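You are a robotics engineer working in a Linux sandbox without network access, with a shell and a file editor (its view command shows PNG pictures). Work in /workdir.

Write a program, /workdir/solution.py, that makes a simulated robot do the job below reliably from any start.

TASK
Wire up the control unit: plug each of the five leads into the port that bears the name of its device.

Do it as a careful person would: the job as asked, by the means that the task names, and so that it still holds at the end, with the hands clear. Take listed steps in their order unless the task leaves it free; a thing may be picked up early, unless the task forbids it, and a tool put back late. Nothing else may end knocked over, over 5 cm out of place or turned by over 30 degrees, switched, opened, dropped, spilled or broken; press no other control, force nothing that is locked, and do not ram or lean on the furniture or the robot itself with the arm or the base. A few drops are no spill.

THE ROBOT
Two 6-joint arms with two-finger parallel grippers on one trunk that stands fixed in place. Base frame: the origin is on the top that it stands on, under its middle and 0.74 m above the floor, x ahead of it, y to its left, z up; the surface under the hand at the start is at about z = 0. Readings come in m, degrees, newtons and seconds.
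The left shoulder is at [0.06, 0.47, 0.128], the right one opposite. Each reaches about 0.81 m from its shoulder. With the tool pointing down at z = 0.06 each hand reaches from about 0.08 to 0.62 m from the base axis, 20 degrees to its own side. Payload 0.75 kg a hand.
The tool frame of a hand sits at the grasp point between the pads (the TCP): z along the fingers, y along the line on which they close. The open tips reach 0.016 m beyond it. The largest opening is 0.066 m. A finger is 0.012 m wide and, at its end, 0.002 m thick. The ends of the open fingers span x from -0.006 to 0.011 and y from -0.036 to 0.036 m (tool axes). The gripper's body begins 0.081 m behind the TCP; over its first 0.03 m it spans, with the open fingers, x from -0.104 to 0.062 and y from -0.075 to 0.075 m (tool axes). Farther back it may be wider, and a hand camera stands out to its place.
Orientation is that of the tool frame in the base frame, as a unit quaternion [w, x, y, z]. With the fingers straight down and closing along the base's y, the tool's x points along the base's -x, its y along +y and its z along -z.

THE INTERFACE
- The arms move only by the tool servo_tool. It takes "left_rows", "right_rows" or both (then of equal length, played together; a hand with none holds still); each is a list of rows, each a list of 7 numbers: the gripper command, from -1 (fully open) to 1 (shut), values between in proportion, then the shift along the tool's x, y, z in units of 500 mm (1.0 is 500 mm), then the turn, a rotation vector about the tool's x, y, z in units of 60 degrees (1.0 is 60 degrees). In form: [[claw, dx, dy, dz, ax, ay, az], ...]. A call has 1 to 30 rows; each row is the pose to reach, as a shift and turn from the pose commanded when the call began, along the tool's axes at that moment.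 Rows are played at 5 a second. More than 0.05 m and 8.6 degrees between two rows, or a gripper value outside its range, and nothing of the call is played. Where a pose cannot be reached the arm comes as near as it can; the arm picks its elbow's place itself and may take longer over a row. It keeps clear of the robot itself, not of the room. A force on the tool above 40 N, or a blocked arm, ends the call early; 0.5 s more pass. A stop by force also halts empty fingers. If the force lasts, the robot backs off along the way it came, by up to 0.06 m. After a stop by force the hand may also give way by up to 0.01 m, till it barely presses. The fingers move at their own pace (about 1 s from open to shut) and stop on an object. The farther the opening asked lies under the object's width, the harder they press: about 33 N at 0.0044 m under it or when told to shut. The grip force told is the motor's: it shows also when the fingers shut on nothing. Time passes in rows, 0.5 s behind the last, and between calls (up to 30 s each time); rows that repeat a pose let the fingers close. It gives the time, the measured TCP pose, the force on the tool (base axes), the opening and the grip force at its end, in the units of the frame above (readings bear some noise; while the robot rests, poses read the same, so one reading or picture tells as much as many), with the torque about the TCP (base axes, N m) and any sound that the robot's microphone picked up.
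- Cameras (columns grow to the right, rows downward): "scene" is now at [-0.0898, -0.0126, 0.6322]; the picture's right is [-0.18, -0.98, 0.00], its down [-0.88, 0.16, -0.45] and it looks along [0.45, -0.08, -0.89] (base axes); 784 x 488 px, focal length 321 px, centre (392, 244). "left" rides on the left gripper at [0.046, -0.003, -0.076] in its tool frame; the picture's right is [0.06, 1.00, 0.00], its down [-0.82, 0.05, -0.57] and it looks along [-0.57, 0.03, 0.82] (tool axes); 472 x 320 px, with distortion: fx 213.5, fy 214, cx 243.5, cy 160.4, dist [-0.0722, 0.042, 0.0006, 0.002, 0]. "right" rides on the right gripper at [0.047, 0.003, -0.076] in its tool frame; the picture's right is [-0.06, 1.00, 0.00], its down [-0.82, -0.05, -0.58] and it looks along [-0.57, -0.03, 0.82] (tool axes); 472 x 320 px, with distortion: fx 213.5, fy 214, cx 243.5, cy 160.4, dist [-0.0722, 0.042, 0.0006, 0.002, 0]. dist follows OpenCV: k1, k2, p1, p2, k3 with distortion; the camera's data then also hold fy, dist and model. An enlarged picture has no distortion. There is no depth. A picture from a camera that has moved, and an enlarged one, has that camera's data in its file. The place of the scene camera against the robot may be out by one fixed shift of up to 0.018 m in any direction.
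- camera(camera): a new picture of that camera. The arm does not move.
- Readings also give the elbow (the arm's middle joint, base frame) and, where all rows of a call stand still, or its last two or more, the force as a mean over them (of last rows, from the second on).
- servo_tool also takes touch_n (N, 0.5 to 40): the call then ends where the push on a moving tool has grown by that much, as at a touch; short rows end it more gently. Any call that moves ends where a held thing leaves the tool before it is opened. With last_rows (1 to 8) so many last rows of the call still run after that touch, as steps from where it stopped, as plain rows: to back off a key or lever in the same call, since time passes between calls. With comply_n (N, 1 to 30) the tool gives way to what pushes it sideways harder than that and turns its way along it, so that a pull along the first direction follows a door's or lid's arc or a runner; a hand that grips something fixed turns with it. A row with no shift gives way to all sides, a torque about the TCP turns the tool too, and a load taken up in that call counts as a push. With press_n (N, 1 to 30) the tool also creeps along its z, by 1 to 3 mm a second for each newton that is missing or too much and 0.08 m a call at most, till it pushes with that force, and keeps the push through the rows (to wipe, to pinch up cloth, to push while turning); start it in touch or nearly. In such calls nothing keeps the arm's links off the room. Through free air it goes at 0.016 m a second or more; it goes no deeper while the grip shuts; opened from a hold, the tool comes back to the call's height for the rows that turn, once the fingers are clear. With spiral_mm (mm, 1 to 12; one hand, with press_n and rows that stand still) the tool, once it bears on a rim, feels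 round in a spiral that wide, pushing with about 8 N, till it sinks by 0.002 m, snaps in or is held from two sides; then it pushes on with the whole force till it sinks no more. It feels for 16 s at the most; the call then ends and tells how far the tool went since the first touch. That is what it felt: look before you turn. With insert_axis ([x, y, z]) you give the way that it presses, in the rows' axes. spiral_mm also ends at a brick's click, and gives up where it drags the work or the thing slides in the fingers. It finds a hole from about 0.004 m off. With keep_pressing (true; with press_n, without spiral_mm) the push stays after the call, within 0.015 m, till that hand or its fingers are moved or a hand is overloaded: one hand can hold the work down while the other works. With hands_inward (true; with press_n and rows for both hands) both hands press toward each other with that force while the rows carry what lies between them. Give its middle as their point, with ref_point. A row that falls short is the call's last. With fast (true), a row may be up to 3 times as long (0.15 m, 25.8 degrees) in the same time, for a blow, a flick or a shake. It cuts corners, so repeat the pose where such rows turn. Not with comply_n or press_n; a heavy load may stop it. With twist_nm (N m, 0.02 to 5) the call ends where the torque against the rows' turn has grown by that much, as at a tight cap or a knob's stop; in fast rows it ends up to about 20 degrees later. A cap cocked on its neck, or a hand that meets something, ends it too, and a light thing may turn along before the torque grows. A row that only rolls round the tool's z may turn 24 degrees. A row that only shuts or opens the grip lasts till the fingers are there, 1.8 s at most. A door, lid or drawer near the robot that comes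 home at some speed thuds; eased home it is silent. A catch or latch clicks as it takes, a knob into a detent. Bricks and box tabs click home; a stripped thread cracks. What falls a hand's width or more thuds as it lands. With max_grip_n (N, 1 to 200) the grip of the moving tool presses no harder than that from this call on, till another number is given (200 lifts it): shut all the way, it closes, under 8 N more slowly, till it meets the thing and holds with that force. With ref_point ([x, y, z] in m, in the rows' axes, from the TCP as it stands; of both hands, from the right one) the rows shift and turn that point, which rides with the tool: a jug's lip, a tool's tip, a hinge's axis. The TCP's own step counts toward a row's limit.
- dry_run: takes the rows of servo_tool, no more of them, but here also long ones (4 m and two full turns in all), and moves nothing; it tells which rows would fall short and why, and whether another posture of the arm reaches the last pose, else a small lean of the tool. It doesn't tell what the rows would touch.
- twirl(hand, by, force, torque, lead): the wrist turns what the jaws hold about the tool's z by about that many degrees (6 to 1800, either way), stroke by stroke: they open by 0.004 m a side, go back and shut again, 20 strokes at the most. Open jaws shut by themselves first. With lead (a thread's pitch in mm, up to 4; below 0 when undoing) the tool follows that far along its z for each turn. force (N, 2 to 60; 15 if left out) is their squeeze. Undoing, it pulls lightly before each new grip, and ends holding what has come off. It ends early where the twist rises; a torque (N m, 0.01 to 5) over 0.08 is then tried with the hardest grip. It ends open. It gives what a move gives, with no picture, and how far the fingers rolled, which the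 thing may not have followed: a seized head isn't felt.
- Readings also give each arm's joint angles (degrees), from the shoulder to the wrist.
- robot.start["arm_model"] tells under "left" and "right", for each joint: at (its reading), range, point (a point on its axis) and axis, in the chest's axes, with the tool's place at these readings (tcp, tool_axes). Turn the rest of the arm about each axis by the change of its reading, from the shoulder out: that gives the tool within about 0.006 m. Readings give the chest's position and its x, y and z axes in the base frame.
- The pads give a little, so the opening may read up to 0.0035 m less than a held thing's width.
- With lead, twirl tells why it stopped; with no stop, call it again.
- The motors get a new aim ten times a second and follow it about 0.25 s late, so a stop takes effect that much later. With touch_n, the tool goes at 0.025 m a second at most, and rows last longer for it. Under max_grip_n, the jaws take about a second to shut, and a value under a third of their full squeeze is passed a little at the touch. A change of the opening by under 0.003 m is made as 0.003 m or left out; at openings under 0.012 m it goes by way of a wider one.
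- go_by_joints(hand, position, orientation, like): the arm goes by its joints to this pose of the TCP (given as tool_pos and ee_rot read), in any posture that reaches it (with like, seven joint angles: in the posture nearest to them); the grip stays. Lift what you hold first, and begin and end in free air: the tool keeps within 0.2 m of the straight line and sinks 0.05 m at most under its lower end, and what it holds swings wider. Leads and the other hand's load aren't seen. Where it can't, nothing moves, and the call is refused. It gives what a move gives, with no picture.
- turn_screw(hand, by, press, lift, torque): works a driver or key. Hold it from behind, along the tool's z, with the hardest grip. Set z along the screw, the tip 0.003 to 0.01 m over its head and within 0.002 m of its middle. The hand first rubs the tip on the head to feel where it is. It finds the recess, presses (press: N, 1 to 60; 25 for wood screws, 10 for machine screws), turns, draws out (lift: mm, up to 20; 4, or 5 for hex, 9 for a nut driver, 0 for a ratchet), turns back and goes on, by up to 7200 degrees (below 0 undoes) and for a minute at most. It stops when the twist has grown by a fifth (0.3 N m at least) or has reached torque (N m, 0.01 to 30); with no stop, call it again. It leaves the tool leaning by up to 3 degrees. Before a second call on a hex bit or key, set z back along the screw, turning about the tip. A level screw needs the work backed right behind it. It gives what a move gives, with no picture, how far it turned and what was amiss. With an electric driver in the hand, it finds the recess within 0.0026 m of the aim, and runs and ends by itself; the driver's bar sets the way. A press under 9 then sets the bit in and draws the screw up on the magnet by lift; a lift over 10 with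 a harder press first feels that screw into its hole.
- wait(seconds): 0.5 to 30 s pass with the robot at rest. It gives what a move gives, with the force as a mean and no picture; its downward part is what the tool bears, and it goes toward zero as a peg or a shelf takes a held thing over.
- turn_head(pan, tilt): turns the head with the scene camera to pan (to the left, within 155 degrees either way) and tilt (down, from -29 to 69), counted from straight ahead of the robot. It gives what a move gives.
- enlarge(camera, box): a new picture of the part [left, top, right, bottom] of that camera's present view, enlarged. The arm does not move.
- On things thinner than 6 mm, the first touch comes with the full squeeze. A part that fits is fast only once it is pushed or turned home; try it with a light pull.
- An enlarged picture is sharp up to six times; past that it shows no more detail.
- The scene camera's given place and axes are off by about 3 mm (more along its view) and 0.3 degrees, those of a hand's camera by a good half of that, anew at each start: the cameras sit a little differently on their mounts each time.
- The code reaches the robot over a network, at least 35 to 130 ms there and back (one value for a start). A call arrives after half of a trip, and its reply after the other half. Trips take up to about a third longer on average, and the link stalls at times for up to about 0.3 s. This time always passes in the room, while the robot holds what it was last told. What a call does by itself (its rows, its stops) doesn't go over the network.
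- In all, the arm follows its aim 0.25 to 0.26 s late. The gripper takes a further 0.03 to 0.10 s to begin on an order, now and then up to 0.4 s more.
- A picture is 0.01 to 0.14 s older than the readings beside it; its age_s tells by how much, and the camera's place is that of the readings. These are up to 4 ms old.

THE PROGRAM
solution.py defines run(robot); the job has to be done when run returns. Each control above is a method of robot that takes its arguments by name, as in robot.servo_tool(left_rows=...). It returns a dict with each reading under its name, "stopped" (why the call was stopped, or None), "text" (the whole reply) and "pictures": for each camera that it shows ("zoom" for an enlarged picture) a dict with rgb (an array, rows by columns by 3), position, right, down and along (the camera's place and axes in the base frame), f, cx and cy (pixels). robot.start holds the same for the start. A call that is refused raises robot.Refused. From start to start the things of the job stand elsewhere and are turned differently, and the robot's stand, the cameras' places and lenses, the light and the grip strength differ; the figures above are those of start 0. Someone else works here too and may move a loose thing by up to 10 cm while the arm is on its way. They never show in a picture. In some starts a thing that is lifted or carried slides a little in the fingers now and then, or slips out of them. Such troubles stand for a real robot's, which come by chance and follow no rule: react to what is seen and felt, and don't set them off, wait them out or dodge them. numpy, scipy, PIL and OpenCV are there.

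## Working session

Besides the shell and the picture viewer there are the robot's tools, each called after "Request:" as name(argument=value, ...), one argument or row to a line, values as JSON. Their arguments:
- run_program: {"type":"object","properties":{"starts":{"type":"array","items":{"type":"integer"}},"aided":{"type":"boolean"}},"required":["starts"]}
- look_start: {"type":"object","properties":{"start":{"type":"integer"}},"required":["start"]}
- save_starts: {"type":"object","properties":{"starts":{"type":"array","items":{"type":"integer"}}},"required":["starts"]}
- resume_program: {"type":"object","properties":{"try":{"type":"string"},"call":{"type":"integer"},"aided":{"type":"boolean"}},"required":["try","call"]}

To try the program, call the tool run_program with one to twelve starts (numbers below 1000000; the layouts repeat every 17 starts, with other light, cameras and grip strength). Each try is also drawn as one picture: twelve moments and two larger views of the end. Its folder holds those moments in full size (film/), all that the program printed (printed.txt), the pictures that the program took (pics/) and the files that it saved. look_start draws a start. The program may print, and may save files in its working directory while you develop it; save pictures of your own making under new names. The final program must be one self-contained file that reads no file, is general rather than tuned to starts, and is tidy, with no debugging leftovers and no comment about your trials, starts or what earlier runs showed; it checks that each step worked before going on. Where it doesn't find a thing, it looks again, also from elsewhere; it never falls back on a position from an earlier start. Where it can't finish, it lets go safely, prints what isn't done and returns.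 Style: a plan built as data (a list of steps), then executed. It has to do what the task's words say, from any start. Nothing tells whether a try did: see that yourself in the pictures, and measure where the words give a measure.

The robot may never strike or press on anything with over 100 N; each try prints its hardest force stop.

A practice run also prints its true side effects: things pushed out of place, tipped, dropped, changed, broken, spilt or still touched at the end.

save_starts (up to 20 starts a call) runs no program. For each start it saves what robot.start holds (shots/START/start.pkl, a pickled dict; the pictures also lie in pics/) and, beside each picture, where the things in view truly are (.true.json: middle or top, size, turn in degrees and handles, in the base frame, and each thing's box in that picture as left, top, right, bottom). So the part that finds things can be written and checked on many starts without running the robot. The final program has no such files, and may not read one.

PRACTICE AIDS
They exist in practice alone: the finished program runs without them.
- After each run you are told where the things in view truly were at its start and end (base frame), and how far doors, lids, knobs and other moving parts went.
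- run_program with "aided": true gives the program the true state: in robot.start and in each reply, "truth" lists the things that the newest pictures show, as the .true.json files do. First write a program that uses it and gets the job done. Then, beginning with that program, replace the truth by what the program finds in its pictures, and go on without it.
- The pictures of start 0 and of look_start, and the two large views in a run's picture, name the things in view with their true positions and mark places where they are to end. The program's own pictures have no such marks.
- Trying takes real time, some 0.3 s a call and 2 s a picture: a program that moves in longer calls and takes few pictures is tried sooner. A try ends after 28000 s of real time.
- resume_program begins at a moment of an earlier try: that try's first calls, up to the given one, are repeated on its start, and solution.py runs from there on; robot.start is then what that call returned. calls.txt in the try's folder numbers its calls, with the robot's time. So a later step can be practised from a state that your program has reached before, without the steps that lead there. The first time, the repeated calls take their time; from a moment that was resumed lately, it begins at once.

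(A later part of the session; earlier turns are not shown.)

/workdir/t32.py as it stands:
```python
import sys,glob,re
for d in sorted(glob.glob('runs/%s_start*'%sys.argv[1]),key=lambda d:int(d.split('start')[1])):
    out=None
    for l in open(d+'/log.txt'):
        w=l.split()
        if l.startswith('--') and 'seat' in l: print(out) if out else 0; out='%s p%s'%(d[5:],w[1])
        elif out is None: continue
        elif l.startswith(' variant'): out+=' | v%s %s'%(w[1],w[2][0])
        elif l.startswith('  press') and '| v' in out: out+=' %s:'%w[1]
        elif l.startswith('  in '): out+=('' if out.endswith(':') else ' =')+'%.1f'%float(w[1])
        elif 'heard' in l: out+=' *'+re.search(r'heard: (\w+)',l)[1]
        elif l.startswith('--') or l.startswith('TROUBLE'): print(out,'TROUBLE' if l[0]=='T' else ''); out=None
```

```bash
cd /workdir && cat src/g_wiring.py
```

```text
# ---------------------------------------------------------------- wiring one lead

# The hand's poses in the frame of a lying plug. To be plugged in, it is taken from behind with the camera
# straight above it; one that lies awkwardly is first taken from above and laid down afresh.
GRASP = tool_pose([-9 * MM, 0, 5.8 * MM], 0, 38 * DEG, np.pi)
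TOP_GRASPS = [tool_pose([0, 0, 8 * MM], 0, 0, roll) for roll in (np.pi, 0)]
OPENING = 35 * MM
STAND_OFF = 60 * MM
PANEL_SIGMA = np.repeat([8 * MM, 3 * DEG], 3)
# The pushes that seat a plug, as newtons and degrees of wiggle about the unit's axes.
PUSHES = [(force, (0, 0, 5)) for force in (9, 12, 15, 18)] + [(force, (0, 2, 7)) for force in (20, 23, 26)]


def strain(joints):
    """How near a posture is to a stretched elbow or a straight wrist."""
    return (max(0, 65 * DEG - joints[2]) / (15 * DEG)) ** 2 + (max(0, 40 * DEG - joints[4]) / (8 * DEG)) ** 2


def raised(pose, height):
    return shift(height * UP) @ pose


class Wiring:
    """The steps that take one lead's plug from where it lies into its port."""

    def __init__(self, bench, lead):
        self.bench, self.lead = bench, lead
        self.arm = self.heading = None
        self.way = []  # the postures through which the plug was carried, the first being where it can be let go
        self.at_port = False
        self.tip = self.axis = self.panel = None  # the held plug and the unit, in the frame of the hand's camera
        self.seen_from = None

    # ------------------------------------------------ picking up

    def find(self):
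        self.bench.find_plug(self.lead)

    def over_port(self, arm, heading, height, back=0.0):
        """The hand's pose when the plug points down from a height over its port, or short of it."""
        middle = apply(self.bench.unit, port_centre(self.lead.port) + [-back, 0, height + TIP_TO_MIDDLE]) + arm.offset
        return frame(turn(heading * UP) @ turn(np.pi / 2 * LEFT) @ turn(np.pi * AHEAD), middle) @ GRASP

    def options(self, plug):
        """The arms that can take a plug lying like this into its port, each with its strain and heading there."""
        place = inv(self.bench.unit) @ plug
        if place[0, 3] > -0.05 or abs(heading_of(place[:3, 0])) > 70 * DEG:
            return []
        options = []
        for arm in self.bench.arms:
            grasp = shift(arm.offset) @ plug @ GRASP
            taking = arm.reach(grasp, GRASPING, raised(grasp, 0.12))
            for slant in np.arange(-25, 26, 5) * DEG if taking else ():
                heading = self.bench.heading + slant
                low, high = self.over_port(arm, heading, -0.015), self.over_port(arm, heading, 0.08, STAND_OFF)
                if plugging := arm.reach(low, PLUGGING, high):
                    cost = max(map(strain, taking)) + max(map(strain, plugging)) + (slant / (15 * DEG)) ** 2
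                    options.append((cost, arm, heading))
        return [option for option in options if option[0] < 14]

    def lay_out(self):
        """See to it that the plug lies so that an arm can plug it in, and choose that arm."""
        if not self.options(self.lead.last.pose):
            self.lay_afresh()
            self.find()
        options = self.options(self.lead.last.pose)
        if not options:
            raise Trouble("neither arm can take its plug to the port")
        cost, self.arm, self.heading = min(options, key=lambda option: option[0])
        log('arm', self.arm.side, cost, (self.heading - self.bench.heading) / DEG, self.arm.offset * 1000)  #dbg

    def lay_afresh(self):
        bench, plug = self.bench, self.lead.last.pose
        others = [other.last.pose[:3, 3] for other in bench.loose if other is not self.lead]
        spots = [level_frame(self.lead.home[:3, 3], bench.heading) @ shift([-back, aside, 0])
                 for back in (0, 0.04) for aside in (0, 0.05, -0.05, 0.1, -0.1)]
        spots = [spot for spot in spots if all(norm(spot[:3, 3] - other) > 45 * MM for other in others)]
        for spot in filter(self.options, spots):
            for arm in sorted(bench.arms, key=lambda arm: norm(plug[:3, 3] - arm.pivots[0])):
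                for grasp in TOP_GRASPS:
                    taking, laying = (shift(arm.offset) @ pose @ grasp for pose in (plug, spot))
                    start, end = (arm.reach(pose, UPRIGHT, raised(pose, 0.07)) for pose in (taking, laying))
                    if start and end and abs(start[0][5] - end[0][5]) < 220 * DEG:
                        self.arm = arm
                        self.take(grasp, start[0], 0.07)
                        arm.swing(end[1], pace=0.6)
                        self.way = end
                        self.lead.last = self.lead.last._replace(pose=spot)
                        return self.let_go()
        raise Trouble("neither arm can reach its plug")

    def spot_from_hand(self, expected):
        """The plug's pose as the arm reads it, if the hand's camera finds it near where it is expected."""
        arm, lead = self.arm, self.lead
        view = arm.look_at(corners(inv(arm.pose) @ expected, 0.06, 0.07))
        sightings = [sighting for sighting in spot_plugs(view, raised(expected, -BODY_RADIUS), (0.08, 0.08), 6 * MM)
                     if sighting.quality > 0.55 and norm((sighting.pose - expected)[:3, 3]) < 40 * MM]
        log('near', [((s.pose[:3, 3] - expected[:3, 3]) * 1000, s.tint, s.quality) for s in sightings])  #dbg
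        for sighting in sorted(sightings, key=lambda sighting: tint_gap(sighting.tint, lead.last.tint) - sighting.quality):
            rival = min(tint_gap(sighting.tint, other.last.tint) for other in self.bench.loose)
            if tint_gap(sighting.tint, lead.last.tint) < min(rival + 0.08, 0.6) and norm(gap(expected, sighting.pose)[3:]) < 25 * DEG:
                return sighting.pose
        if lead.last.quality < 0.65:
            self.bench.false_sightings.append(lead.last)
        raise Trouble("its plug is not where it was seen")

    def follow(self, plug):
        """The pose of the lying plug after a new look from the hand."""
        arm = self.arm
        view = arm.look_at(corners(inv(arm.pose) @ plug, 0.042, 0.025))
        guess = inv(view.pose) @ plug
        sigma = np.array([3 * MM, 3 * MM, 4 * MM, 0.05, 0.06])
        tip, axis, share = search_plug(view, apply(guess, TIP_TO_MIDDLE * AHEAD), guess[:3, 0], sigma)
        log('  follow', share)  #dbg
        if share < 0.5:
            raise Trouble("its plug went out of sight under the hand")
        return level_frame(apply(view.pose, tip - TIP_TO_MIDDLE * axis), heading_of(view.pose[:3, :3] @ axis))

    def take(self, grasp, posture, lift, run_up=0.0):
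        """Lower the hand by sight, run the fingers up along the plug to clear it of leads, grip it and lift it."""
        arm = self.arm

        def move(pose, height):
            arm.correct(raised(plug @ pose, height))
            seen = self.follow(plug)
            log(' down', (apply(inv(seen), arm.pose[:3, 3]) - grasp[:3, 3]) * 1000, 'z', seen[2, 3] * 1000, arm.reading('ft_force'))  #dbg
            return seen, apply(inv(seen), arm.pose[:3, 3]) - grasp[:3, 3]

        plug, landing = shift(arm.offset) @ self.lead.last.pose, shift(-run_up * AHEAD) @ grasp
        arm.set_opening(OPENING)
        arm.swing(*(arm.solve(raised(plug @ landing, height), posture) for height in (lift, 0.06)))
        plug = self.follow(self.spot_from_hand(plug))
        for height in np.array([24, 11, 2, -1.5]) * MM:
            plug, error = move(landing, height)
            if error[2] > height + MM and arm.reading("ft_force")[2] > 5 and height < 20 * MM:
                arm.relax()
                break
        for _ in range(3):
            if error[2] < 8 * MM and (abs(error[0]) > 3 * MM or abs(error[1]) > 5 * MM):
                plug, error = move(grasp, error[2])
        if np.any(abs(error) > np.array([5, 7, 8]) * MM):
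            raise Trouble("the fingers do not get down beside its plug")
        if not arm.offset.any():
            arm.offset = (plug - self.lead.last.pose)[:3, 3]
        arm.grip(0)
        log(' shut', arm.reading('grip_width') * 1000, arm.reading('finger_force'), arm.reading('ft_force'))  #dbg
        self.check_hold()
        self.way = [arm.joints, arm.solve(raised(arm.pose, lift), arm.joints)]
        arm.slide(raised(arm.pose, lift), pace=0.7)
        self.check_hold()

    def check_hold(self):
        if not self.arm.holding:
            raise Trouble("the fingers do not hold its plug, or not that alone")

    def pick(self):
        self.take(GRASP, GRASPING, 0.11, (18 * MM, 0.0)[self.lead.setbacks % 2])

    # ------------------------------------------------ carrying

    def carry(self):
        """Stand the plug up before its port, turning the hand while it hangs so that the lead stays under it."""
        arm = self.arm
        point = self.bench.on_table(-0.14, port_centre(self.lead.port)[1])[:3, 3] + 0.15 * UP
        outward = (point - arm.pivots[0]) * [1, 1, 0]
        point -= max(0, norm(outward) - 0.54) * unit(outward)
        lean = nudge(np.r_[0, 0, 0, 12 * DEG * np.cross(unit(outward), UP)], point)
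        hanging = [arm.solve(lean @ tool_pose(point, heading_of(self.lead.last.pose[:3, 0]), 0, np.pi), UPRIGHT - [0, 0, 0, 0, 0, 2]),
                   arm.solve(lean @ tool_pose(point, self.heading), UPRIGHT + [0, 0, 0, 0, 0, 1])]
        high = arm.solve(self.over_port(arm, self.heading, 0.07, STAND_OFF), PLUGGING)
        arm.swing(*hanging, high)
        self.way += [*hanging, high]
        self.at_port = True
        self.check_hold()
        self.bench.snapshot()  #dbg
        meant = self.expect_plug()
        self.measure_plug(self.wide_view())
        slid = apply(inv(meant), self.tip - TIP_TO_MIDDLE * self.axis)
        log(' slid', slid * 1000)  #dbg
        if abs(slid[0]) > 10 * MM or abs(slid[2]) > 7 * MM or self.axis @ meant[:3, 0] < np.cos(18 * DEG):
            raise Trouble("its plug has slid too far in the fingers")
        arm.slide(self.over_port(arm, self.heading, 0.03 + slid[0], STAND_OFF), pace=0.5)
        self.find_port()

    def expect_plug(self):
        """Take the plug to be where it is meant to sit in the fingers, and give that pose."""
        meant = inv(GRASP @ self.arm.mount)
        self.tip, self.axis = apply(meant, TIP_TO_MIDDLE * AHEAD), meant[:3, 0]
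        return meant

    def find_port(self):
        arm, bench, view = self.arm, self.bench, self.wide_view()
        guess = inv(view.pose) @ shift(arm.offset) @ bench.unit
        port = port_centre(self.lead.port)
        self.panel, _ = recognise_panel([view], guess, apply(guess, port), PANEL_SIGMA, bench.names)
        self.seen_from = view.pose
        log(' offset', arm.offset * 1000, (apply(view.pose @ self.panel, port) - apply(bench.unit, port)) * 1000, gap(guess, self.panel)[3:] / DEG)  #dbg
        arm.offset = apply(view.pose @ self.panel, port) - apply(bench.unit, port)

    # ------------------------------------------------ plugging in

    def wide_view(self):
        return self.arm.look_at(corners(inv(GRASP), 0.06, 0.1))

    def measure_plug(self, view):
        """Find anew just how the plug sits in the fingers."""
        arm = self.arm
        tip, axis, _ = search_plug(view, self.tip, self.axis, np.array([6 * MM, 2 * MM, 4 * MM, 0.03, 0.12]))
        ends = [arm.look_at(apply(arm.mount, corners(shift(tip - back * axis), 0.009, 0.009))) for back in (6 * MM, 48 * MM)]
        self.tip, self.axis, share = fit_held_plug(ends, tip, axis)
        log('  held', self.tip * 1000, self.axis[[0, 2]] / DEG, share)  #dbg
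        if share < 0.5:
            raise Trouble("its plug cannot be made out in the fingers")

    def look_at_panel(self):
        view = self.wide_view()
        guess = inv(view.pose) @ self.seen_from @ self.panel
        port = apply(guess, port_centre(self.lead.port))
        self.panel, shares = fit_panel([view], guess, port, PANEL_SIGMA)
        if shares.sum() < 1.2:
            self.panel, shares = recognise_panel([view], guess, port, PANEL_SIGMA, self.bench.names)
        self.seen_from = view.pose
        self.shares = shares  #dbg
        return view

    def look(self, closely=False):
        """Look at the plug and its port; a plug that has shifted in the air is measured anew."""
        self.check_hold()
        view = self.look_at_panel()
        tip, axis, share = fit_plug([view], self.tip, self.axis, np.array([3 * MM, 1 * MM, 0.03 * MM, 0.01, 0.001]))
        if closely or (self.miss[2] > 0 and (share < 0.7 or norm(tip - self.tip) > 0.8 * MM)):
            self.measure_plug(view)
        elif self.miss[2] < 0:
            self.tip, self.axis = tip, axis
        log('  tip', self.miss * 1000, 'dir', (self.axis @ self.panel[:3, :3])[:2] / DEG, 'cam', self.tip * 1000, share, 'rings', self.shares.sum(), 'F', self.arm.reading('ft_force'))  #dbg

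    def gauge(self):
        """See how deep the plug stands in its port."""
        view = self.look_at_panel()
        depth = standing_depth(view, self.panel, self.lead.port)
        if depth is None:
            raise Trouble("its plug is not seen to stand in the port")
        self.tip = apply(self.panel, port_centre(self.lead.port) - depth * UP)
        self.lead.depth = depth if depth > STANDS else None
        log('  in', depth * 1000, 'dir', (self.axis @ self.panel[:3, :3])[:2] / DEG, 'cam', self.tip * 1000, 'rings', self.shares.sum(), 'F', self.arm.reading('ft_force'))  #dbg
        return depth

    @property
    def miss(self):
        """Where the plug's tip is from the middle of its port, in the unit's frame."""
        return apply(inv(self.panel), self.tip) - port_centre(self.lead.port)

    def steered(self, miss, wiggle=(0, 0, 0)):
        """The hand's pose that has the plug's tip at this miss and its axis upright, but for a wiggle."""
        axes = self.panel[:3, :3]
        step = np.r_[axes @ (miss - self.miss), np.cross(axes[:, 2], self.axis) + axes @ wiggle]
        return self.arm.pose @ self.arm.mount @ nudge(step, self.tip) @ inv(self.arm.mount)

    def guide(self, miss, closely=False):
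        self.arm.correct(self.steered(miss))
        self.look(closely)

    def press(self, force, wiggle):
        """Push the plug straight down; wiggling it keeps it from jamming."""
        arm = self.arm
        camera = arm.pose @ arm.mount
        goals = [self.steered(self.miss * UP, part * np.array(wiggle) * DEG) for part in (0, 1, -1, 0)]
        arm.push(goals, -force * (camera @ self.panel)[:3, 2], apply(camera, self.tip))
        log('  press', force, wiggle)  #dbg

    def enter(self):
        """Guide the tip into the port by sight; after landing on the rim, try again a little aside.

        It comes in low from the front, which sweeps aside the other leads instead of trapping them."""
        for part, height in ((1, 15 * MM), (0.8, 9 * MM), (0.35, 9 * MM)):
            self.guide(height * UP - part * STAND_OFF * AHEAD, closely=part == 1)
        for aside in np.array([[0, 0, 0], [0, 0, 0], [1.4, 0, 0], [-1.4, 0, 0], [2.6, 0, 0], [-2.6, 0, 0]]) * MM:
            for height in np.array([8, 5, 2.5, 2.5, 2.5, 2.5]) * MM:
                self.guide(aside + height * UP)
                if self.miss[2] < 4 * MM and norm((self.miss - aside)[:2]) < 0.9 * MM:
                    break
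            self.guide(aside - 3 * MM * UP)
            if self.miss[2] > -2 * MM:
                self.press(5, (0, 0, 3))
                self.look()
            if self.miss[2] < -1.5 * MM and norm(self.miss[:2]) < 4 * MM:
                return
            self.guide(13 * MM * UP, closely=True)
        raise Trouble("its plug does not find the port")

    def seat(self):
        """Push the plug home and see that it stays there when let go; if not, take a new grip or enter anew."""
        for attempt in range(4):
            if attempt == 2 and (self.lead.depth or 0) < LATCHES:
                self.arm.correct(self.steered(13 * MM * UP))
                self.lead.depth = None
                self.look(closely=True)
                self.enter()
            log(' variant', attempt, self.arm.side)  #dbg
            for force, wiggle in PUSHES:
                self.press(force, wiggle)
                if self.gauge() > SEATED + 0.4 * MM:
                    break
            self.arm.relax()
            if self.lead.depth:
                self.arm.grip(OPENING)
                self.gauge()
                if self.lead.plugged:
                    return
                self.regrip()
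        raise Trouble("its plug does not go home")

    def regrip(self):
        """Bring the open fingers to their place on the standing plug, and shut them."""
        for _ in range(2):
            depth = self.gauge()
            self.expect_plug()
            self.arm.correct(self.steered(-depth * UP))
        self.arm.grip(0)
        self.check_hold()
        self.gauge()
        self.axis = -self.panel[:3, 2]

    def way_out(self, pose):
        """Poses that lead back from one at the port, low at first so as to pass under the lead."""
        forward = turn(self.heading * UP)[:, 0]
        return [shift(up * UP - back * forward) @ pose for back, up in ((0.03, 0.012), (0.06, 0.05), (0.09, 0.15))]

    def return_to_port(self):
        """Bring the open hand back to a plug that stands in its port."""
        arm, depth = self.arm, self.lead.depth
        _, near, far = self.way_out(self.over_port(arm, self.heading, -depth))
        arm.set_opening(OPENING)
        arm.swing(arm.solve(far, PLUGGING))
        self.at_port = True
        arm.slide(near, pace=0.6)
        self.expect_plug()
        self.find_port()
        arm.correct(self.way_out(self.steered(-depth * UP))[0])
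        self.look_at_panel()
        arm.correct(self.steered(-depth * UP))

    # ------------------------------------------------ letting go

    def withdraw(self):
        self.arm.slide(*self.way_out(self.arm.pose), pace=0.6)
        self.at_port = False
        self.bench.park(self.arm)

    def lay_down(self):
        """Carry the plug back along its way, and lower it onto the table."""
        arm = self.arm
        if self.at_port:
            arm.slide(raised(arm.pose, 0.02), pace=0.3)
        self.at_port = False
        arm.swing(*self.way[:0:-1])
        del self.way[1:]
        for height in (0.02, 0.002):
            arm.correct(raised(arm.forward(self.way[0])[0], height))

    def let_go(self):
        """End any step safely: lay down a plug that would not stand, open the hand and take it away."""
        arm = self.arm
        if arm is None:
            return
        if arm.holding and self.lead.depth is None:
            self.lay_down()
        arm.relax()
        arm.grip(OPENING)
        if self.at_port:
            return self.withdraw()
        clear = raised(arm.pose, np.clip(0.15 - arm.pose[2, 3], 0, 0.12))
        arm.swing(*arm.reach(clear, arm.joints), pace=0.6)
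        self.bench.park(arm)
```

```bash
cd /workdir && cat src/c_plug.py src/e_arm.py
```

```text
# ---------------------------------------------------------------- the plugs
# A plug is placed by its tip and its axis, which points from the lead to the tip.

BODY_RADIUS, TIP_TO_MIDDLE, TIP_TO_BOOT = 9.3 * MM, 28 * MM, 51 * MM
# Its outline, as (mm from the tip, radius in mm): stretches of the side with their numbers of points,
# and rims with the radius that shows from the front and from behind.
PLUG_SIDES = [((2.6, 4.5), (9.5, 4.5), 10), ((14.0, 9.37), (39.0, 9.37), 12),
              ((41.2, 8.9), (45.0, 7.3), 3), ((48.0, 4.56), (54.6, 3.63), 6)]
PLUG_RIMS = [(0.0, 3.35, 3.35), (12.15, 8.7, 8.7), (46.18, 6.8, 4.8), (56.03, 3.43, 2.3)]
PLUG_PARTS = np.repeat(np.arange(12), [n for *_, n in PLUG_SIDES for _ in "lr"] + [7] * len(PLUG_RIMS))


def plug_axes(tip, axis):
    """The directions from a plug's axis toward the camera and to the side, in the camera's frame."""
    facing = unit(axis * dot(tip, axis) - tip)
    return facing, np.cross(axis, facing)


def plug_outline(tip, axis):
    """Points and tangents on the outline of one or many plugs, in the camera's frame."""
    tip, axis = tip[..., None, :], axis[..., None, :]
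    facing, side = plug_axes(tip, axis)
    points, tangents = [], []
    for near, far, count in PLUG_SIDES:
        back, radius = np.linspace(near, far, count).T[..., None] * MM
        flare = (far[1] - near[1]) / (far[0] - near[0])
        lean = np.clip((radius + flare * (dot(tip, axis) - back)) / -dot(tip, facing), -1, 1)
        for sign in (-1, 1):
            radial = facing * lean + sign * side * np.sqrt(1 - lean ** 2)
            points.append(tip - back * axis + radius * radial)
            tangents.append(unit(flare * radial - axis))
    angle = np.linspace(-0.75, 0.75, 7)[:, None]
    radial = np.cos(angle) * facing + np.sin(angle) * side
    for back, from_front, from_behind in np.array(PLUG_RIMS) * MM:
        points.append(tip - back * axis + np.where(dot(tip, axis) > back, from_behind, from_front) * radial)
        tangents.append(np.cross(axis, radial))
    return np.concatenate(points, -2), np.concatenate(tangents, -2)


def plug_face(tip, axis, backs, across, radius):
    """A grid of points on the side of a plug that faces the camera; lengths in mm."""
    tip, axis = tip[..., None, :], axis[..., None, :]
    facing, side = plug_axes(tip, axis)
    back, aside = (MM * grid.reshape(-1, 1) for grid in np.meshgrid(backs, across))
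    return tip - back * axis + aside * side + np.sqrt(np.maximum((radius * MM) ** 2 - aside ** 2, 0)) * facing


def moved_plug(tip, axis, steps):
    """A plug moved by steps: along its axis, sideways, toward the camera, swing and tilt."""
    facing, side = plug_axes(tip, axis)
    along, aside, nearer, swing, tilt = np.moveaxis(steps, -1, 0)[..., None]
    new_axis = unit(axis + swing * side + tilt * facing)
    return tip + (along - TIP_TO_MIDDLE) * axis + aside * side + nearer * facing + TIP_TO_MIDDLE * new_axis, new_axis


def fit_plug(views, tip, axis, sigma, state=None, reaches=(2, 1.2, 0.7, 0.4, 0.4)):
    """Refine a plug's place in the camera's frame; also gives the share of its outline that was found."""
    def any_contrast(view, pixels, normals, reach, shown):
        offsets, slope = edge_slopes(view.rgb, pixels, normals, reach)
        level = np.mean([sample(view.rgb, pixels + k * reach * normals) for k in (-1, 0, 1)], 0)[:, None]
        strength = norm(hue_stressed(slope / (level + 12)), axis=-1)
        strength /= strength + 0.3
        for part in np.unique(PLUG_PARTS[shown]):
            rows = PLUG_PARTS[shown] == part
            strength[rows] = (strength[rows] + strength[rows].mean(0)) / 2
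        return offsets, strength

    state, seen, found = fit_edges(views, lambda s: plug_outline(*moved_plug(tip, axis, s)), any_contrast,
                                   sigma, reaches, state)
    return (*moved_plug(tip, axis, state), found.sum() / max(seen.sum(), len(seen) / 2))


def plug_scorer(view, blur):
    """A function that tells how much a picture, blurred by so many pixels, looks like plugs in given places."""
    blur = max(0.7, blur)
    colour = hue_stressed(cv2.GaussianBlur(view.colour, (0, 0), blur))
    down, right = (2.5 * blur * slope for slope in np.gradient(colour, axis=(0, 1)))
    tensor = np.stack([(right * right).sum(2), 2 * (right * down).sum(2), (down * down).sum(2)], -1)

    def score(tips, axes):
        pixels, normals = edge_normals(view, *plug_outline(tips, axes))
        slopes = sample(tensor, pixels)
        across = dot(slopes, np.stack([normals[..., 0] ** 2, normals.prod(-1), normals[..., 1] ** 2], -1))[..., 0]
        along = slopes[..., 0] + slopes[..., 2] - across
        edge = np.maximum(np.sqrt(abs(across)) - np.sqrt(abs(along)), 0) * view.inside(pixels)
        body = sample(colour, view.pixels(plug_face(tips, axes, np.linspace(17, 37, 5), [-5, 0, 5], 9.3)))
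        boot = sample(colour, view.pixels(plug_face(tips, axes, [49, 53], [-1.5, 1.5], 4.2)))
        darker = np.sqrt(3) * (body.mean((-1, -2)) - boot.mean(-1).max(-1))
        patchy = norm(body.reshape(-1, 3, 5, 3).std(2), axis=-1).mean(-1)
        return (edge / (edge + 0.15)).mean(-1) + 0.3 * np.clip(darker, 0, 0.5) - 0.5 * np.minimum(patchy, 0.3)

    return score


def search_plug(view, tip, axis, sigma):
    """Like fit_plug, for a place that is known only roughly."""
    scorer = plug_scorer(view, 0.6 * view.scale(tip))

    def score(steps):
        return scorer(*moved_plug(tip, axis, steps)) - 0.003 * np.sum((steps / sigma) ** 2, 1)

    steps, _ = climb(score, best_guesses(score, sigma, 2000, 12), sigma, (0.4, 0.25, 0.15, 0.1, 0.05), 30)
    fits = [fit_plug([view], tip, axis, sigma, step, (1.2, 0.7, 0.4, 0.4)) for step in steps[:6]]
    return max(fits, key=lambda fit: fit[2] + scorer(*fit[:2]))


def fit_held_plug(views, tip, axis):
    """Like fit_plug, for close views of both ends; the tilt is tried from several sides."""
    sigma = np.array([3 * MM, 3 * MM, 3 * MM, 0.1, 0.1])
    fits = [fit_plug(views, tip, axis, sigma, [0, 0, 0, 0, tilt * DEG], (1, 0.6, 0.4, 0.25, 0.25)) for tilt in (0, -3, 3)]
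    return max(fits, key=lambda fit: fit[2])


STANDING_DEPTHS = np.arange(0, 14, 0.2) * MM


def standing_plugs(panel, port):
    """The tips and the axis of a plug at each depth in a port."""
    return apply(panel, port_centre(port) - np.outer(STANDING_DEPTHS, UP)), -panel[:3, 2]


def port_is_taken(view, panel, port):
    log('  taken', port, plug_scorer(view, 1.0)(*standing_plugs(panel, port)).max())  #dbg
    return plug_scorer(view, 1.0)(*standing_plugs(panel, port)).max() > 0.3


def standing_depth(view, panel, port):
    """How deep a plug stands in a port, told by the two ends of its dark boot; None if they do not show."""
    light = cv2.GaussianBlur(np.log(view.rgb.max(2) + 12), (0, 0), 0.7)

    def level(back, radius):
        points = plug_face(*standing_plugs(panel, port), [back - 0.5, back + 0.5], [-1.2, 0, 1.2], radius)
        return sample(light, view.pixels(points)).mean(-1)

    contrast = level(45, 6) - level(47.5, 4.6) + level(57.5, 2.3) - level(54.5, 3.6)
    log('  boot', port, STANDING_DEPTHS[contrast.argmax()] * 1000, contrast.max())  #dbg
    record('boot', panel=panel, port=port)  #dbg
    return STANDING_DEPTHS[contrast.argmax()] if contrast.max() > 0.7 else None


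def plug_tint(view, tip, axis):
    """The colour of a lying plug's body against that of the surface around it."""
    def colour(backs, across):
        return np.median(sample(view.colour, view.pixels(plug_face(tip, axis, backs, across, 9.3))), 0)

    aside = np.arange(14, 40, 3)
    return colour(np.arange(17, 38, 2), np.arange(-6, 7, 2)) - colour(np.arange(-10, 70, 5), np.r_[aside, -aside])


Sighting = namedtuple("Sighting", "pose tint quality")


def peaks(strength, least, count):
    rows, columns = np.nonzero((strength == ndimage.maximum_filter(strength, 11)) & (strength > least))
    return np.column_stack([rows, columns])[np.argsort(-strength[rows, columns])[:count]]


def spot_plugs(view, plane, half_size, doubt=0.5 * MM):
    """What may be plugs lying on part of a plane whose height is in some doubt, best first, in the base frame."""
    plane = inv(view.pose) @ plane @ shift(BODY_RADIUS * UP)
    xs, ys = (np.arange(-half, half, MM) for half in half_size)
    rgb, shown = view.flattened(view.rgb, plane, xs, ys)
    grey = cv2.GaussianBlur(np.log(rgb.mean(2) + 12), (0, 0), 2)
    boots = cv2.morphologyEx(grey, cv2.MORPH_CLOSE, np.ones((23, 23))) - grey
    near, wide = (np.log(cv2.medianBlur(rgb.astype(np.uint8), size) + 12.0) for size in (13, 51))
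    bodies = cv2.GaussianBlur(norm(hue_stressed(near - wide), axis=-1), (0, 0), 5)
    rough, fine = (plug_scorer(view, blur * view.scale(plane[:3, 3])) for blur in (1.2, 0.6))

    def placed(states):
        axes = np.column_stack([np.cos(states[:, 2]), np.sin(states[:, 2]), 0 * states[:, 2]])
        return apply(plane, states * [1, 1, 0] + TIP_TO_MIDDLE * axes), axes @ plane[:3, :3].T

    headings, seeds = np.arange(0, 360, 6) * DEG, []
    for strength, least, lead in ((boots, 0.25, TIP_TO_BOOT - TIP_TO_MIDDLE), (bodies, 0.06, 0)):
        for row, column in peaks(strength * shown, least, 50):
            states = np.column_stack([xs[column] + lead * np.cos(headings), ys[row] + lead * np.sin(headings), headings])
            states = (states[:, None] + np.vstack([np.zeros(3), 3 * MM * spokes(4)])).reshape(-1, 3)
            seeds += list(states[np.argsort(-rough(*placed(states)))[:3]])
    if not seeds:
        return []
    sigma = np.array([6 * MM, 6 * MM, 12 * DEG])
    states, _ = climb(lambda states: rough(*placed(states)), np.array(seeds), sigma, (0.4, 0.3), 16)
    states, levels = climb(lambda states: fine(*placed(states)), states[:100], sigma, (0.3, 0.25, 0.15, 0.1), 24)
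    sightings, taken = [], []
    for tip, axis, level in zip(*placed(states), levels):
        middle = tip - TIP_TO_MIDDLE * axis
        if level < 0.35 or any(norm(middle - other) < 15 * MM for other in taken):
            continue
        taken.append(middle)
        tip, axis, share = fit_plug([view], tip, axis, np.array([3 * MM, 3 * MM, doubt, 0.1, 0.02]))
        pose = level_frame(apply(view.pose, tip - TIP_TO_MIDDLE * axis), heading_of(view.pose[:3, :3] @ axis))
        sightings.append(Sighting(pose, plug_tint(view, tip, axis), (level + share) / 2))
    return sorted(sightings, key=lambda sighting: -sighting.quality)


# ---------------------------------------------------------------- the robot

class Link:
    """Calls the robot and keeps its latest readings."""

    def __init__(self, robot):
        self.robot, self.readings = robot, dict(robot.start)

    def call(self, control, **arguments):
        try:
            reply = getattr(self.robot, control)(**arguments)
        except self.robot.Refused as refusal:
            raise Trouble(f"{control} was refused: {refusal}") from refusal
        self.readings.update(reply)
        return reply

    def enlarge(self, camera, points):
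        """A picture of the part of a camera's view that holds the points, which are in the camera's frame."""
        lens = View(self.robot.start["pictures"][camera])
        pixels = lens.pixels(np.asarray(points))
        low, high = pixels.min(0), pixels.max(0)
        size = lens.size * np.clip(np.max((high - low) / lens.size), 1 / 6, 0.9)
        corner = np.clip((low + high - size) / 2, 0, lens.size - size)
        box = [int(edge) for edge in np.r_[corner, corner + size]]
        return View(self.call("enlarge", camera=camera, box=box)["pictures"]["zoom"])


def tool_pose(point, heading, tilt=0.0, roll=0.0):
    """A pose of the hand whose fingers lean from straight down toward the heading."""
    return frame(turn(heading * UP) @ turn((np.pi - tilt) * LEFT) @ turn(roll * UP), point)


class Arm:
    """One arm: its kinematics, the joint angles that it was last aimed at, and its moves."""

    JOINTS = [0, 1, 3, 4, 5, 6]
    # The joints are soft: the aim leads each by its sag, by its play in the way it moves, and by load over stiffness.
    SAG = np.array([0, -1.1, -0.48, -0.27, 0, 0]) * DEG
    PLAY = np.array([0.1, 0.8, 0.35, 0.2, 0.21, 0.17]) * DEG
    STIFFNESS = np.array([250, 260, 260, 62, 145, 9.5])
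    WIDEST = 66 * MM

    def __init__(self, link, side):
        self.link, self.side = link, side
        start = link.robot.start
        model = start["arm_model"][side]
        chest = frame(np.transpose(start["chest axes"]), start["chest position"])
        self.zero = np.array(model["at"])[self.JOINTS] * DEG
        self.limits = np.array(model["range"])[self.JOINTS].T * DEG
        self.pivots = apply(chest, model["point"])[self.JOINTS]
        self.axes = unit(np.array(model["axis"])[self.JOINTS] @ chest[:3, :3].T)
        self.tool = chest @ frame(Rotation.from_matrix(np.transpose(model["tool_axes"])).as_matrix(), model["tcp"])
        self.mount = inv(self.pose) @ View(start["pictures"][side]).pose
        self.aim, self.claw = self.joints, -1.0
        self.offset = np.zeros(3)  # from where the head's camera sees a thing to where this arm reads it

    def reading(self, name):
        return np.array(self.link.readings[f"{self.side}_{name}"])

    @property
    def pose(self):
        return frame(Rotation.from_quat(np.roll(self.reading("ee_rot"), -1)).as_matrix(), self.reading("tool_pos"))

    @property
    def joints(self):
        read = self.reading("joint angles")[self.JOINTS] * DEG
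        try:
            return self.solve(self.pose, read, margin=-5 * DEG)
        except Trouble:
            return read

    @property
    def holding(self):
        return self.claw == 1 and 12 * MM < self.reading("grip_width") < 20 * MM

    def forward(self, joints):
        """The hand's pose at these joint angles, and its Jacobian."""
        pose, pivots, axes = np.eye(4), [], []
        for pivot, axis, axes_turned in zip(self.pivots, self.axes, turn(self.axes * (joints - self.zero)[:, None])):
            pivots.append(apply(pose, pivot))
            axes.append(pose[:3, :3] @ axis)
            pose = pose @ frame(axes_turned, pivot - axes_turned @ pivot)
        pose = pose @ self.tool
        return pose, np.vstack([np.cross(axes, pose[:3, 3] - pivots).T, np.transpose(axes)])

    def solve(self, goal, joints, margin=3 * DEG):
        """The joint angles near the given ones that put the hand at the goal."""
        weight = np.repeat([1, 0.2], 3)
        for _ in range(60):
            pose, jacobian = self.forward(joints)
            error, jacobian = weight * gap(pose, goal), weight[:, None] * jacobian
            if norm(error) < 2e-5:
                return joints
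            step = np.linalg.solve(jacobian.T @ jacobian + 1e-5 * np.eye(6), jacobian.T @ error)
            joints = np.clip(joints + step * min(1, 0.4 / abs(step).max()),
                             self.limits[0] + margin, self.limits[1] - margin)
        raise Trouble(f"a pose is out of the {self.side} arm's reach")

    def reach(self, goal, joints, *further):
        """Like solve, for one pose after another; gives no postures if any is out of reach."""
        postures = []
        try:
            for pose in (goal, *further):
                postures.append(joints := self.solve(pose, joints))
        except Trouble:
            return []
        return postures

    def swing(self, *postures, pace=1.0):
        """Move through these joint angles, each joint at an even rate."""
        path = [self.aim]
        for goal in postures:
            start = path[-1]
            poses = [self.forward(joints)[0] for joints in np.linspace(start, goal, 9)]
            steps = np.array([gap(a, b) for a, b in zip(poses, poses[1:])])
            rows = 8 * max(norm(steps[:, :3], axis=1).max() / 0.04, norm(steps[:, 3:], axis=1).max() / (7.5 * DEG))
            path += list(np.linspace(start, goal, int(rows / pace) + 2)[1:])
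        for first in range(1, len(path), 30):
            self.play(path[first:first + 30])

    def slide(self, *goals, pace=1.0):
        """Move the hand through these poses along straight lines."""
        path = [self.aim]
        for goal in goals:
            start = self.forward(path[-1])[0]
            step = gap(start, goal)
            count = int(max(norm(step[:3]) / 0.038, norm(step[3:]) / (7 * DEG)) / pace) + 1
            for part in np.arange(1, count + 1) / count:
                path.append(self.solve(nudge(part * step, start[:3, 3]) @ start, path[-1]))
        self.swing(*path[1:])

    def correct(self, goal):
        """Shift the aim by as much as the hand is away from the goal, having taken up the joints' play."""
        joints = self.joints
        move = self.solve(goal, joints) - joints
        way = np.clip(move / (0.15 * DEG), -1, 1)
        slack = way * np.maximum(0.8 * self.PLAY - np.sign(way) * (self.aim - joints - self.SAG), 0)
        self.swing(self.aim + slack, self.aim + slack + move, pace=0.5)

    def push(self, goals, force, point):
        """Move the hand through these poses while it pushes with a force at a point."""
        joints, aims = self.joints, []
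        for goal in goals:
            before, joints = joints, self.solve(goal, joints)
            pose, jacobian = self.forward(joints)
            load = jacobian.T @ np.r_[force, np.cross(point - pose[:3, 3], force)] / self.STIFFNESS
            way = joints - before + np.linalg.solve(jacobian, np.r_[2 * MM * unit(force), 0, 0, 0])
            lead = self.SAG + load + self.PLAY * np.tanh(way / (0.3 * DEG))
            aims += [before + lead, joints + lead]
        self.swing(*aims, pace=0.4)

    def relax(self):
        """Stop pushing."""
        self.swing(self.joints + self.SAG)

    def play(self, path):
        start = inv(self.forward(self.aim)[0])
        moves = [start @ self.forward(joints)[0] for joints in path]
        rows = [np.r_[self.claw, move[:3, 3] / 0.5, turn_of(move[:3, :3]) / (60 * DEG)].tolist() for move in moves]
        reply = self.link.call("servo_tool", **{f"{self.side}_rows": rows})
        self.aim = self.joints if reply["stopped"] else path[-1]
        if reply["stopped"]:
            raise Trouble(f"the {self.side} arm was stopped: {reply['stopped']}")

    def settle(self):
        """Tell the robot the aim outright, so that moves counted from it do not drift."""
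        pose = self.forward(self.aim)[0]
        self.link.call("go_by_joints", hand=self.side, position=pose[:3, 3].tolist(),
                       orientation=np.roll(Rotation.from_matrix(pose[:3, :3]).as_quat(), 1).tolist(),
                       like=np.insert(self.aim / DEG, 2, 0).tolist())

    def set_opening(self, width):
        """The fingers go to this width with the next move."""
        self.claw = float(np.clip(1 - 2 * width / self.WIDEST, -1, 1))

    def grip(self, width):
        self.set_opening(width)
        self.play([self.aim])

    def look_at(self, points):
        """A picture from the hand's camera that holds the points, which are in the hand's frame."""
        return self.link.enlarge(self.side, apply(inv(self.mount), points))
```

```bash
cd /workdir && python3 t32.py 015; for s in 3 5; do echo == $s; grep -nE "^--|TROUBLE|taken| in | boot" runs/015_start$s/log.txt | cut -c1-150 | tail -90; done
```

```text
015_start3 p1 | v0 r 9:7.8 *snap 12:11.4 15:12.0 =12.0 
015_start3 p3 | v0 l 9: TROUBLE
015_start3 p0 | v0 r 9:7.2 12:8.8 *snap 15:11.4 18:12.0 =11.6 
015_start3 p2 | v0 l 9:7.0 12:8.4 *snap 15:12.2 =12.0 
015_start3 p4 | v0 l 9:7.4 *snap 12:11.4 15:12.0 =11.8 
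015_start4 p1 | v0 r 9:7.8 *snap 12:11.6 =11.6 
015_start4 p3 | v0 l 9:6.0 12:8.2 *snap 15:11.0 18:11.8 =12.0 
015_start4 p0 | v0 r 9:7.4 12:10.0 *snap 15:11.8 =11.6 
015_start4 p2 | v0 l 9:7.2 12:8.4 *snap 15:11.6 =11.8 
015_start4 p4 | v0 l 9:7.6 *snap 12:12.2 =12.0 
015_start5 p1 | v0 r 9:7.8 *snap 12:12.0 =12.0 
015_start5 p3 | v0 l 9:7.8 *snap 12:12.0 =12.0 
015_start5 p0 | v0 r 9:7.4 *snap 12:10.6 15:11.2 18:11.4 20:11.6 =11.2 
015_start5 p2 | v0 l 9:7.6 *snap 12:12.0 =12.0 
015_start5 p4 | v0 l 9:7.2 12:9.4 *snap 15:12.0 =11.8 
015_start6 p1 | v0 l 9:7.8 *snap 12:11.8 =11.8 
015_start6 p3 | v0 l 9:7.0 12:8.2 *snap 15:11.8 =11.8 
015_start6 p0 | v0 r *snap 9:11.8 =11.8 
015_start6 p2 | v0 l 9:9.8 *snap 12:12.0 =11.8 
015_start6 p4 | v0 l 9:7.0 12:9.0 *snap 15:11.6 =11.6 
015_start9 p1 | v0 r 9:7.0 12:8.4 *snap 15:12.0 =12.0 
015_start9 p3 | v0 l 9:8.2 *snap 12:12.0 =11.8 
015_start9 p0 | v0 r 9:7.8 *snap 12:11.8 =11.8 
015_start9 p2 | v0 r 9:8.2 *snap 12:11.8 =11.6 
015_start9 p4 | v0 r *snap 9:11.6 =11.6 
015_start10 p1 | v0 r 9:7.8 *snap 12:11.8 =11.8 
015_start10 p3 | v0 l 9:9.4 *snap 12:11.8 =11.8 
015_start10 p0 | v0 r 9:6.6 *snap 12:10.2 15:11.6 =12.0 
015_start10 p2 | v0 r 9:7.8 *snap 12:12.4 =12.4 
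015_start10 p4 | v0 l 9:7.2 12:9.0 *snap 15:11.8 =11.8 
015_start11 p1 | v0 r 9:8.0 *snap 12:12.2 =12.0 
015_start11 p3 | v0 l 9:7.4 *snap 12:11.6 =11.8 
015_start11 p0 | v0 r 9:9.0 *snap 12:12.0 =11.6 
015_start11 p2 | v0 r 9:7.4 *snap 12:12.2 =12.0 
015_start11 p4 | v0 l 9:8.0 *snap 12:11.6 =11.4 
015_start12 p1 | v0 r 9:7.4 12:8.6 *snap 15:11.8 =12.0 
015_start12 p3 | v0 l 9:7.2 *snap 12:11.6 =11.6 
015_start12 p0 | v0 r 9:10.4 *snap 12:12.0 =11.8 
015_start12 p2 | v0 l 9:7.2 12:8.4 *snap 15:12.0 =12.2 
015_start12 p4 | v0 l 9:8.0 *snap 12:12.0 =11.8 
015_start13 p1 | v0 r 9:7.4 12:9.0 *snap 15:11.6 =11.6 
015_start13 p3 | v0 l 9:7.6 12:9.4 *snap 15: TROUBLE
015_start13 p3 | v0 l 9:12.0 =12.0 
015_start13 p0 | v0 r 9:8.0 *snap 12:12.0 =11.8 
015_start13 p2 | v0 l 9:7.2 12:9.8 *snap 15:12.2 =12.0 
015_start13 p4 | v0 l 9:9.0 *snap 12:11.8 =12.0 
015_start14 p1 | v0 r 9:7.6 12:10.0 *snap 15:11.8 =11.8 
015_start14 p3 | v0 l 9:7.2 12:10.2 *snap 15:11.6 =12.0 
015_start14 p0 | v0 r 9:9.4 *snap 12:11.8 =11.8 
015_start14 p2 | v0 l 9:7.8 *snap 12:12.4 =12.2 
015_start14 p4 | v0 l 9:6.8 12:9.6 *snap 15:12.0 =12.0 
015_start15 p1 | v0 r 9:10.2 *snap 12:12.0 =12.2 
015_start15 p3 | v0 l *snap 9:11.6 =12.2 
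015_start15 p0 | v0 r 9:7.4 *snap 12:11.8 =11.8 
015_start15 p2 | v0 r 9:7.8 *snap 12:12.0 =11.8 
015_start15 p4 | v0 l 9:6.8 12:8.2 15:10.0 *snap 18:11.8 =11.8 
015_start16 p1 | v0 r *snap 9:11.0 12:12.0 =11.8 
015_start16 p3 | v0 r 9:10.4 *snap 12:12.0 =11.8 
015_start16 p0 | v0 r 9:6.8 12:8.8 *snap 15:11.8 =11.8 
015_start16 p2 | v0 r 9:7.6 *snap 12:12.0 =12.0 
015_start16 p4 | v0 r 9:8.2 *snap 12:11.6 =11.6 
== 3
186:  in 11.40 dir [-0.78 0.61] cam [-1.5 -39.7 101.3] rings 1.79 F [4.7 6.2 9.1]
188:  boot 0 12.00 2.30
189:  in 12.00 dir [-0.22 0.41] cam [-1.5 -39.8 101.8] rings 1.79 F [5.1 5.0 12.5]
190:  boot 0 11.60 2.51
191:  in 11.60 dir [-0.37 0.28] cam [-1.5 -40.5 101.4] rings 1.81 F [-2.0 -2.6 -0.1]
192:-- 0 withdraw 234 378.60
193:-- 0 inspect 237 385.70
194:  taken 1 0.61
195:  taken 3 0.18
196:  taken 0 0.71
197:  taken 2 0.12
198:  taken 4 0.09
199:-- 2 find 238 385.70
201:-- 2 lay_out 239 385.70
203:-- 2 pick 239 385.70
217:-- 2 carry 255 411.70
223:-- 2 enter 263 423.10
235:-- 2 seat 283 438.50
238:  boot 2 7.00 1.63
239:  in 7.00 dir [-0.37 0.33] cam [0.9 -41.6 100.1] rings 2.82 F [-1.8 3.6 10.1]
241:  boot 2 8.40 1.58
242:  in 8.40 dir [-0.18 0.15] cam [0.9 -41.7 100.1] rings 2.79 F [-1.6 2.6 15.4]
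245:  boot 2 12.20 1.95
246:  in 12.20 dir [-0.39 0.47] cam [0.9 -41.2 100.4] rings 2.70 F [-2.6 4.0 15.8]
247:  boot 2 12.00 1.95
248:  in 12.00 dir [-0.61 0.51] cam [0.8 -40.7 100.7] rings 2.47 F [-0.50 1.40 -0.60]
249:-- 2 withdraw 292 451.20
250:-- 2 inspect 295 458.50
251:  taken 1 0.44
252:  taken 3 0.25
253:  taken 0 0.72
254:  taken 2 0.68
255:  taken 4 0.09
256:-- 4 find 296 458.50
258:-- 4 lay_out 297 458.50
260:-- 4 pick 297 458.50
274:-- 4 carry 313 484.70
280:-- 4 enter 321 496.30
294:-- 4 seat 345 514.10
297:  boot 4 7.40 1.27
298:  in 7.40 dir [-0.21 0.31] cam [1.1 -41.8 98.6] rings 1.91 F [-0.1 0.9 7.0]
301:  boot 4 11.40 1.17
302:  in 11.40 dir [-0.46 0.40] cam [1.1 -41.8 98.6] rings 1.95 F [1.4 1.3 11.2]
304:  boot 4 12.00 1.07
305:  in 12.00 dir [0.03 0.55] cam [1.1 -41.9 98.7] rings 1.89 F [-2.2 2.1 16.7]
306:  boot 4 11.80 1.89
307:  in 11.80 dir [0.16 0.59] cam [1.8 -42.2 98.3] rings 1.95 F [2.1 -2.4 -1.6]
308:-- 4 withdraw 354 526.90
309:-- 4 inspect 357 533.40
310:  taken 1 0.52
311:  taken 3 0.30
312:  taken 0 0.72
313:  taken 2 0.56
314:  taken 4 0.63
315:-- 3 find 358 533.40
316:TROUBLE its plug is not in sight
317:-- 3 let_go 375 590.10
318:-- 3 inspect 380 598.10
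319:  taken 1 0.53
320:  taken 3 0.30
321:  taken 0 0.72
322:  taken 2 0.56
323:  taken 4 0.64
324:-- 3 find 381 598.10
325:TROUBLE its plug is not in sight
326:-- 3 let_go 398 656.30
327:-- 3 inspect 403 664.70
328:  taken 1 0.52
329:  taken 3 0.29
330:  taken 0 0.72
331:  taken 2 0.56
332:  taken 4 0.64
333:-- 3 find 404 664.70
334:TROUBLE its plug is not in sight
335:-- 3 let_go 421 723.20
336:-- 3 inspect 426 730.50
337:  taken 1 0.53
338:  taken 3 0.29
339:  taken 0 0.72
340:  taken 2 0.55
341:  taken 4 0.63
342:-- 3 find 427 730.50
343:TROUBLE its plug is not in sight
344:-- 3 let_go 444 789.70
345:-- 3 inspect 449 797.80
346:  taken 1 0.53
347:  taken 3 0.30
348:  taken 0 0.73
349:  taken 2 0.55
350:  taken 4 0.64
== 5
228:  taken 1 0.61
229:  taken 3 0.72
230:  taken 0 0.68
231:  taken 2 0.26
232:  taken 4 0.18
233:-- 4 find 244 303.30
235:-- 4 lay_out 245 303.30
237:-- 4 pick 245 303.30
249:-- 4 carry 259 326.60
255:-- 4 enter 267 337.80
266:-- 4 seat 285 351.30
269:  boot 4 7.20 1.56
270:  in 7.20 dir [-0.43 -0.04] cam [1.2 -41.3 103.2] rings 1.82 F [0.8 2.3 7.8]
272:  boot 4 9.40 1.53
273:  in 9.40 dir [0.18 0.15] cam [1.3 -41.3 103.1] rings 1.79 F [0.3 1.3 13.0]
276:  boot 4 12.00 1.79
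277:  in 12.00 dir [-0.24 0.47] cam [1.3 -41.2 103.5] rings 1.79 F [-0.8 2.6 16.1]
278:  boot 4 11.80 1.67
279:  in 11.80 dir [-0.28 0.57] cam [1.2 -41.0 103.6] rings 1.81 F [-1.10 1.40 -0.40]
280:-- 4 withdraw 294 363.60
281:-- 4 inspect 297 370.50
282:  taken 1 0.59
283:  taken 3 0.50
284:  taken 0 0.68
285:  taken 2 0.28
286:  taken 4 0.64
287:-- 2 find 298 370.50
288:TROUBLE its plug is not in sight
289:-- 2 let_go 315 431.00
290:-- 2 inspect 320 438.90
291:  taken 1 0.58
292:  taken 3 0.51
293:  taken 0 0.68
294:  taken 2 0.27
295:  taken 4 0.64
296:-- 2 find 321 438.90
297:TROUBLE its plug is not in sight
298:-- 2 let_go 338 499.00
299:-- 2 inspect 343 507.50
300:  taken 1 0.58
301:  taken 3 0.49
302:  taken 0 0.69
303:  taken 2 0.29
304:  taken 4 0.65
305:-- 2 find 344 507.50
307:-- 2 lay_out 361 566.80
309:TROUBLE its plug is not where it was seen
310:-- 2 let_go 363 574.30
311:-- 2 inspect 368 583.30
312:  taken 1 0.57
313:  taken 3 0.49
314:  taken 0 0.68
315:  taken 2 0.28
316:  taken 4 0.64
317:-- 2 find 369 583.30
318:TROUBLE its plug is not in sight
319:-- 2 let_go 386 643.60
320:-- 2 inspect 391 651.50
321:  taken 1 0.60
322:  taken 3 0.49
323:  taken 0 0.69
324:  taken 2 0.28
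325:  taken 4 0.64
326:-- 2 find 392 651.50
327:TROUBLE its plug is not in sight
328:-- 2 let_go 409 708.90
329:-- 2 inspect 414 716.80
330:  taken 1 0.58
331:  taken 3 0.49
332:  taken 0 0.69
333:  taken 2 0.27
334:  taken 4 0.64
335:-- 2 find 415 716.80
336:TROUBLE its plug is not in sight
337:-- 2 let_go 432 773.60
338:-- 2 inspect 437 781.40
339:  taken 1 0.59
340:  taken 3 0.49
341:  taken 0 0.69
342:  taken 2 0.27
343:  taken 4 0.63
344:-- 2 find 438 781.40
345:TROUBLE its plug is not in sight
346:-- 2 let_go 455 842.90
347:-- 2 inspect 460 850.80
348:  taken 1 0.58
349:  taken 3 0.49
350:  taken 0 0.68
351:  taken 2 0.27
352:  taken 4 0.63
```

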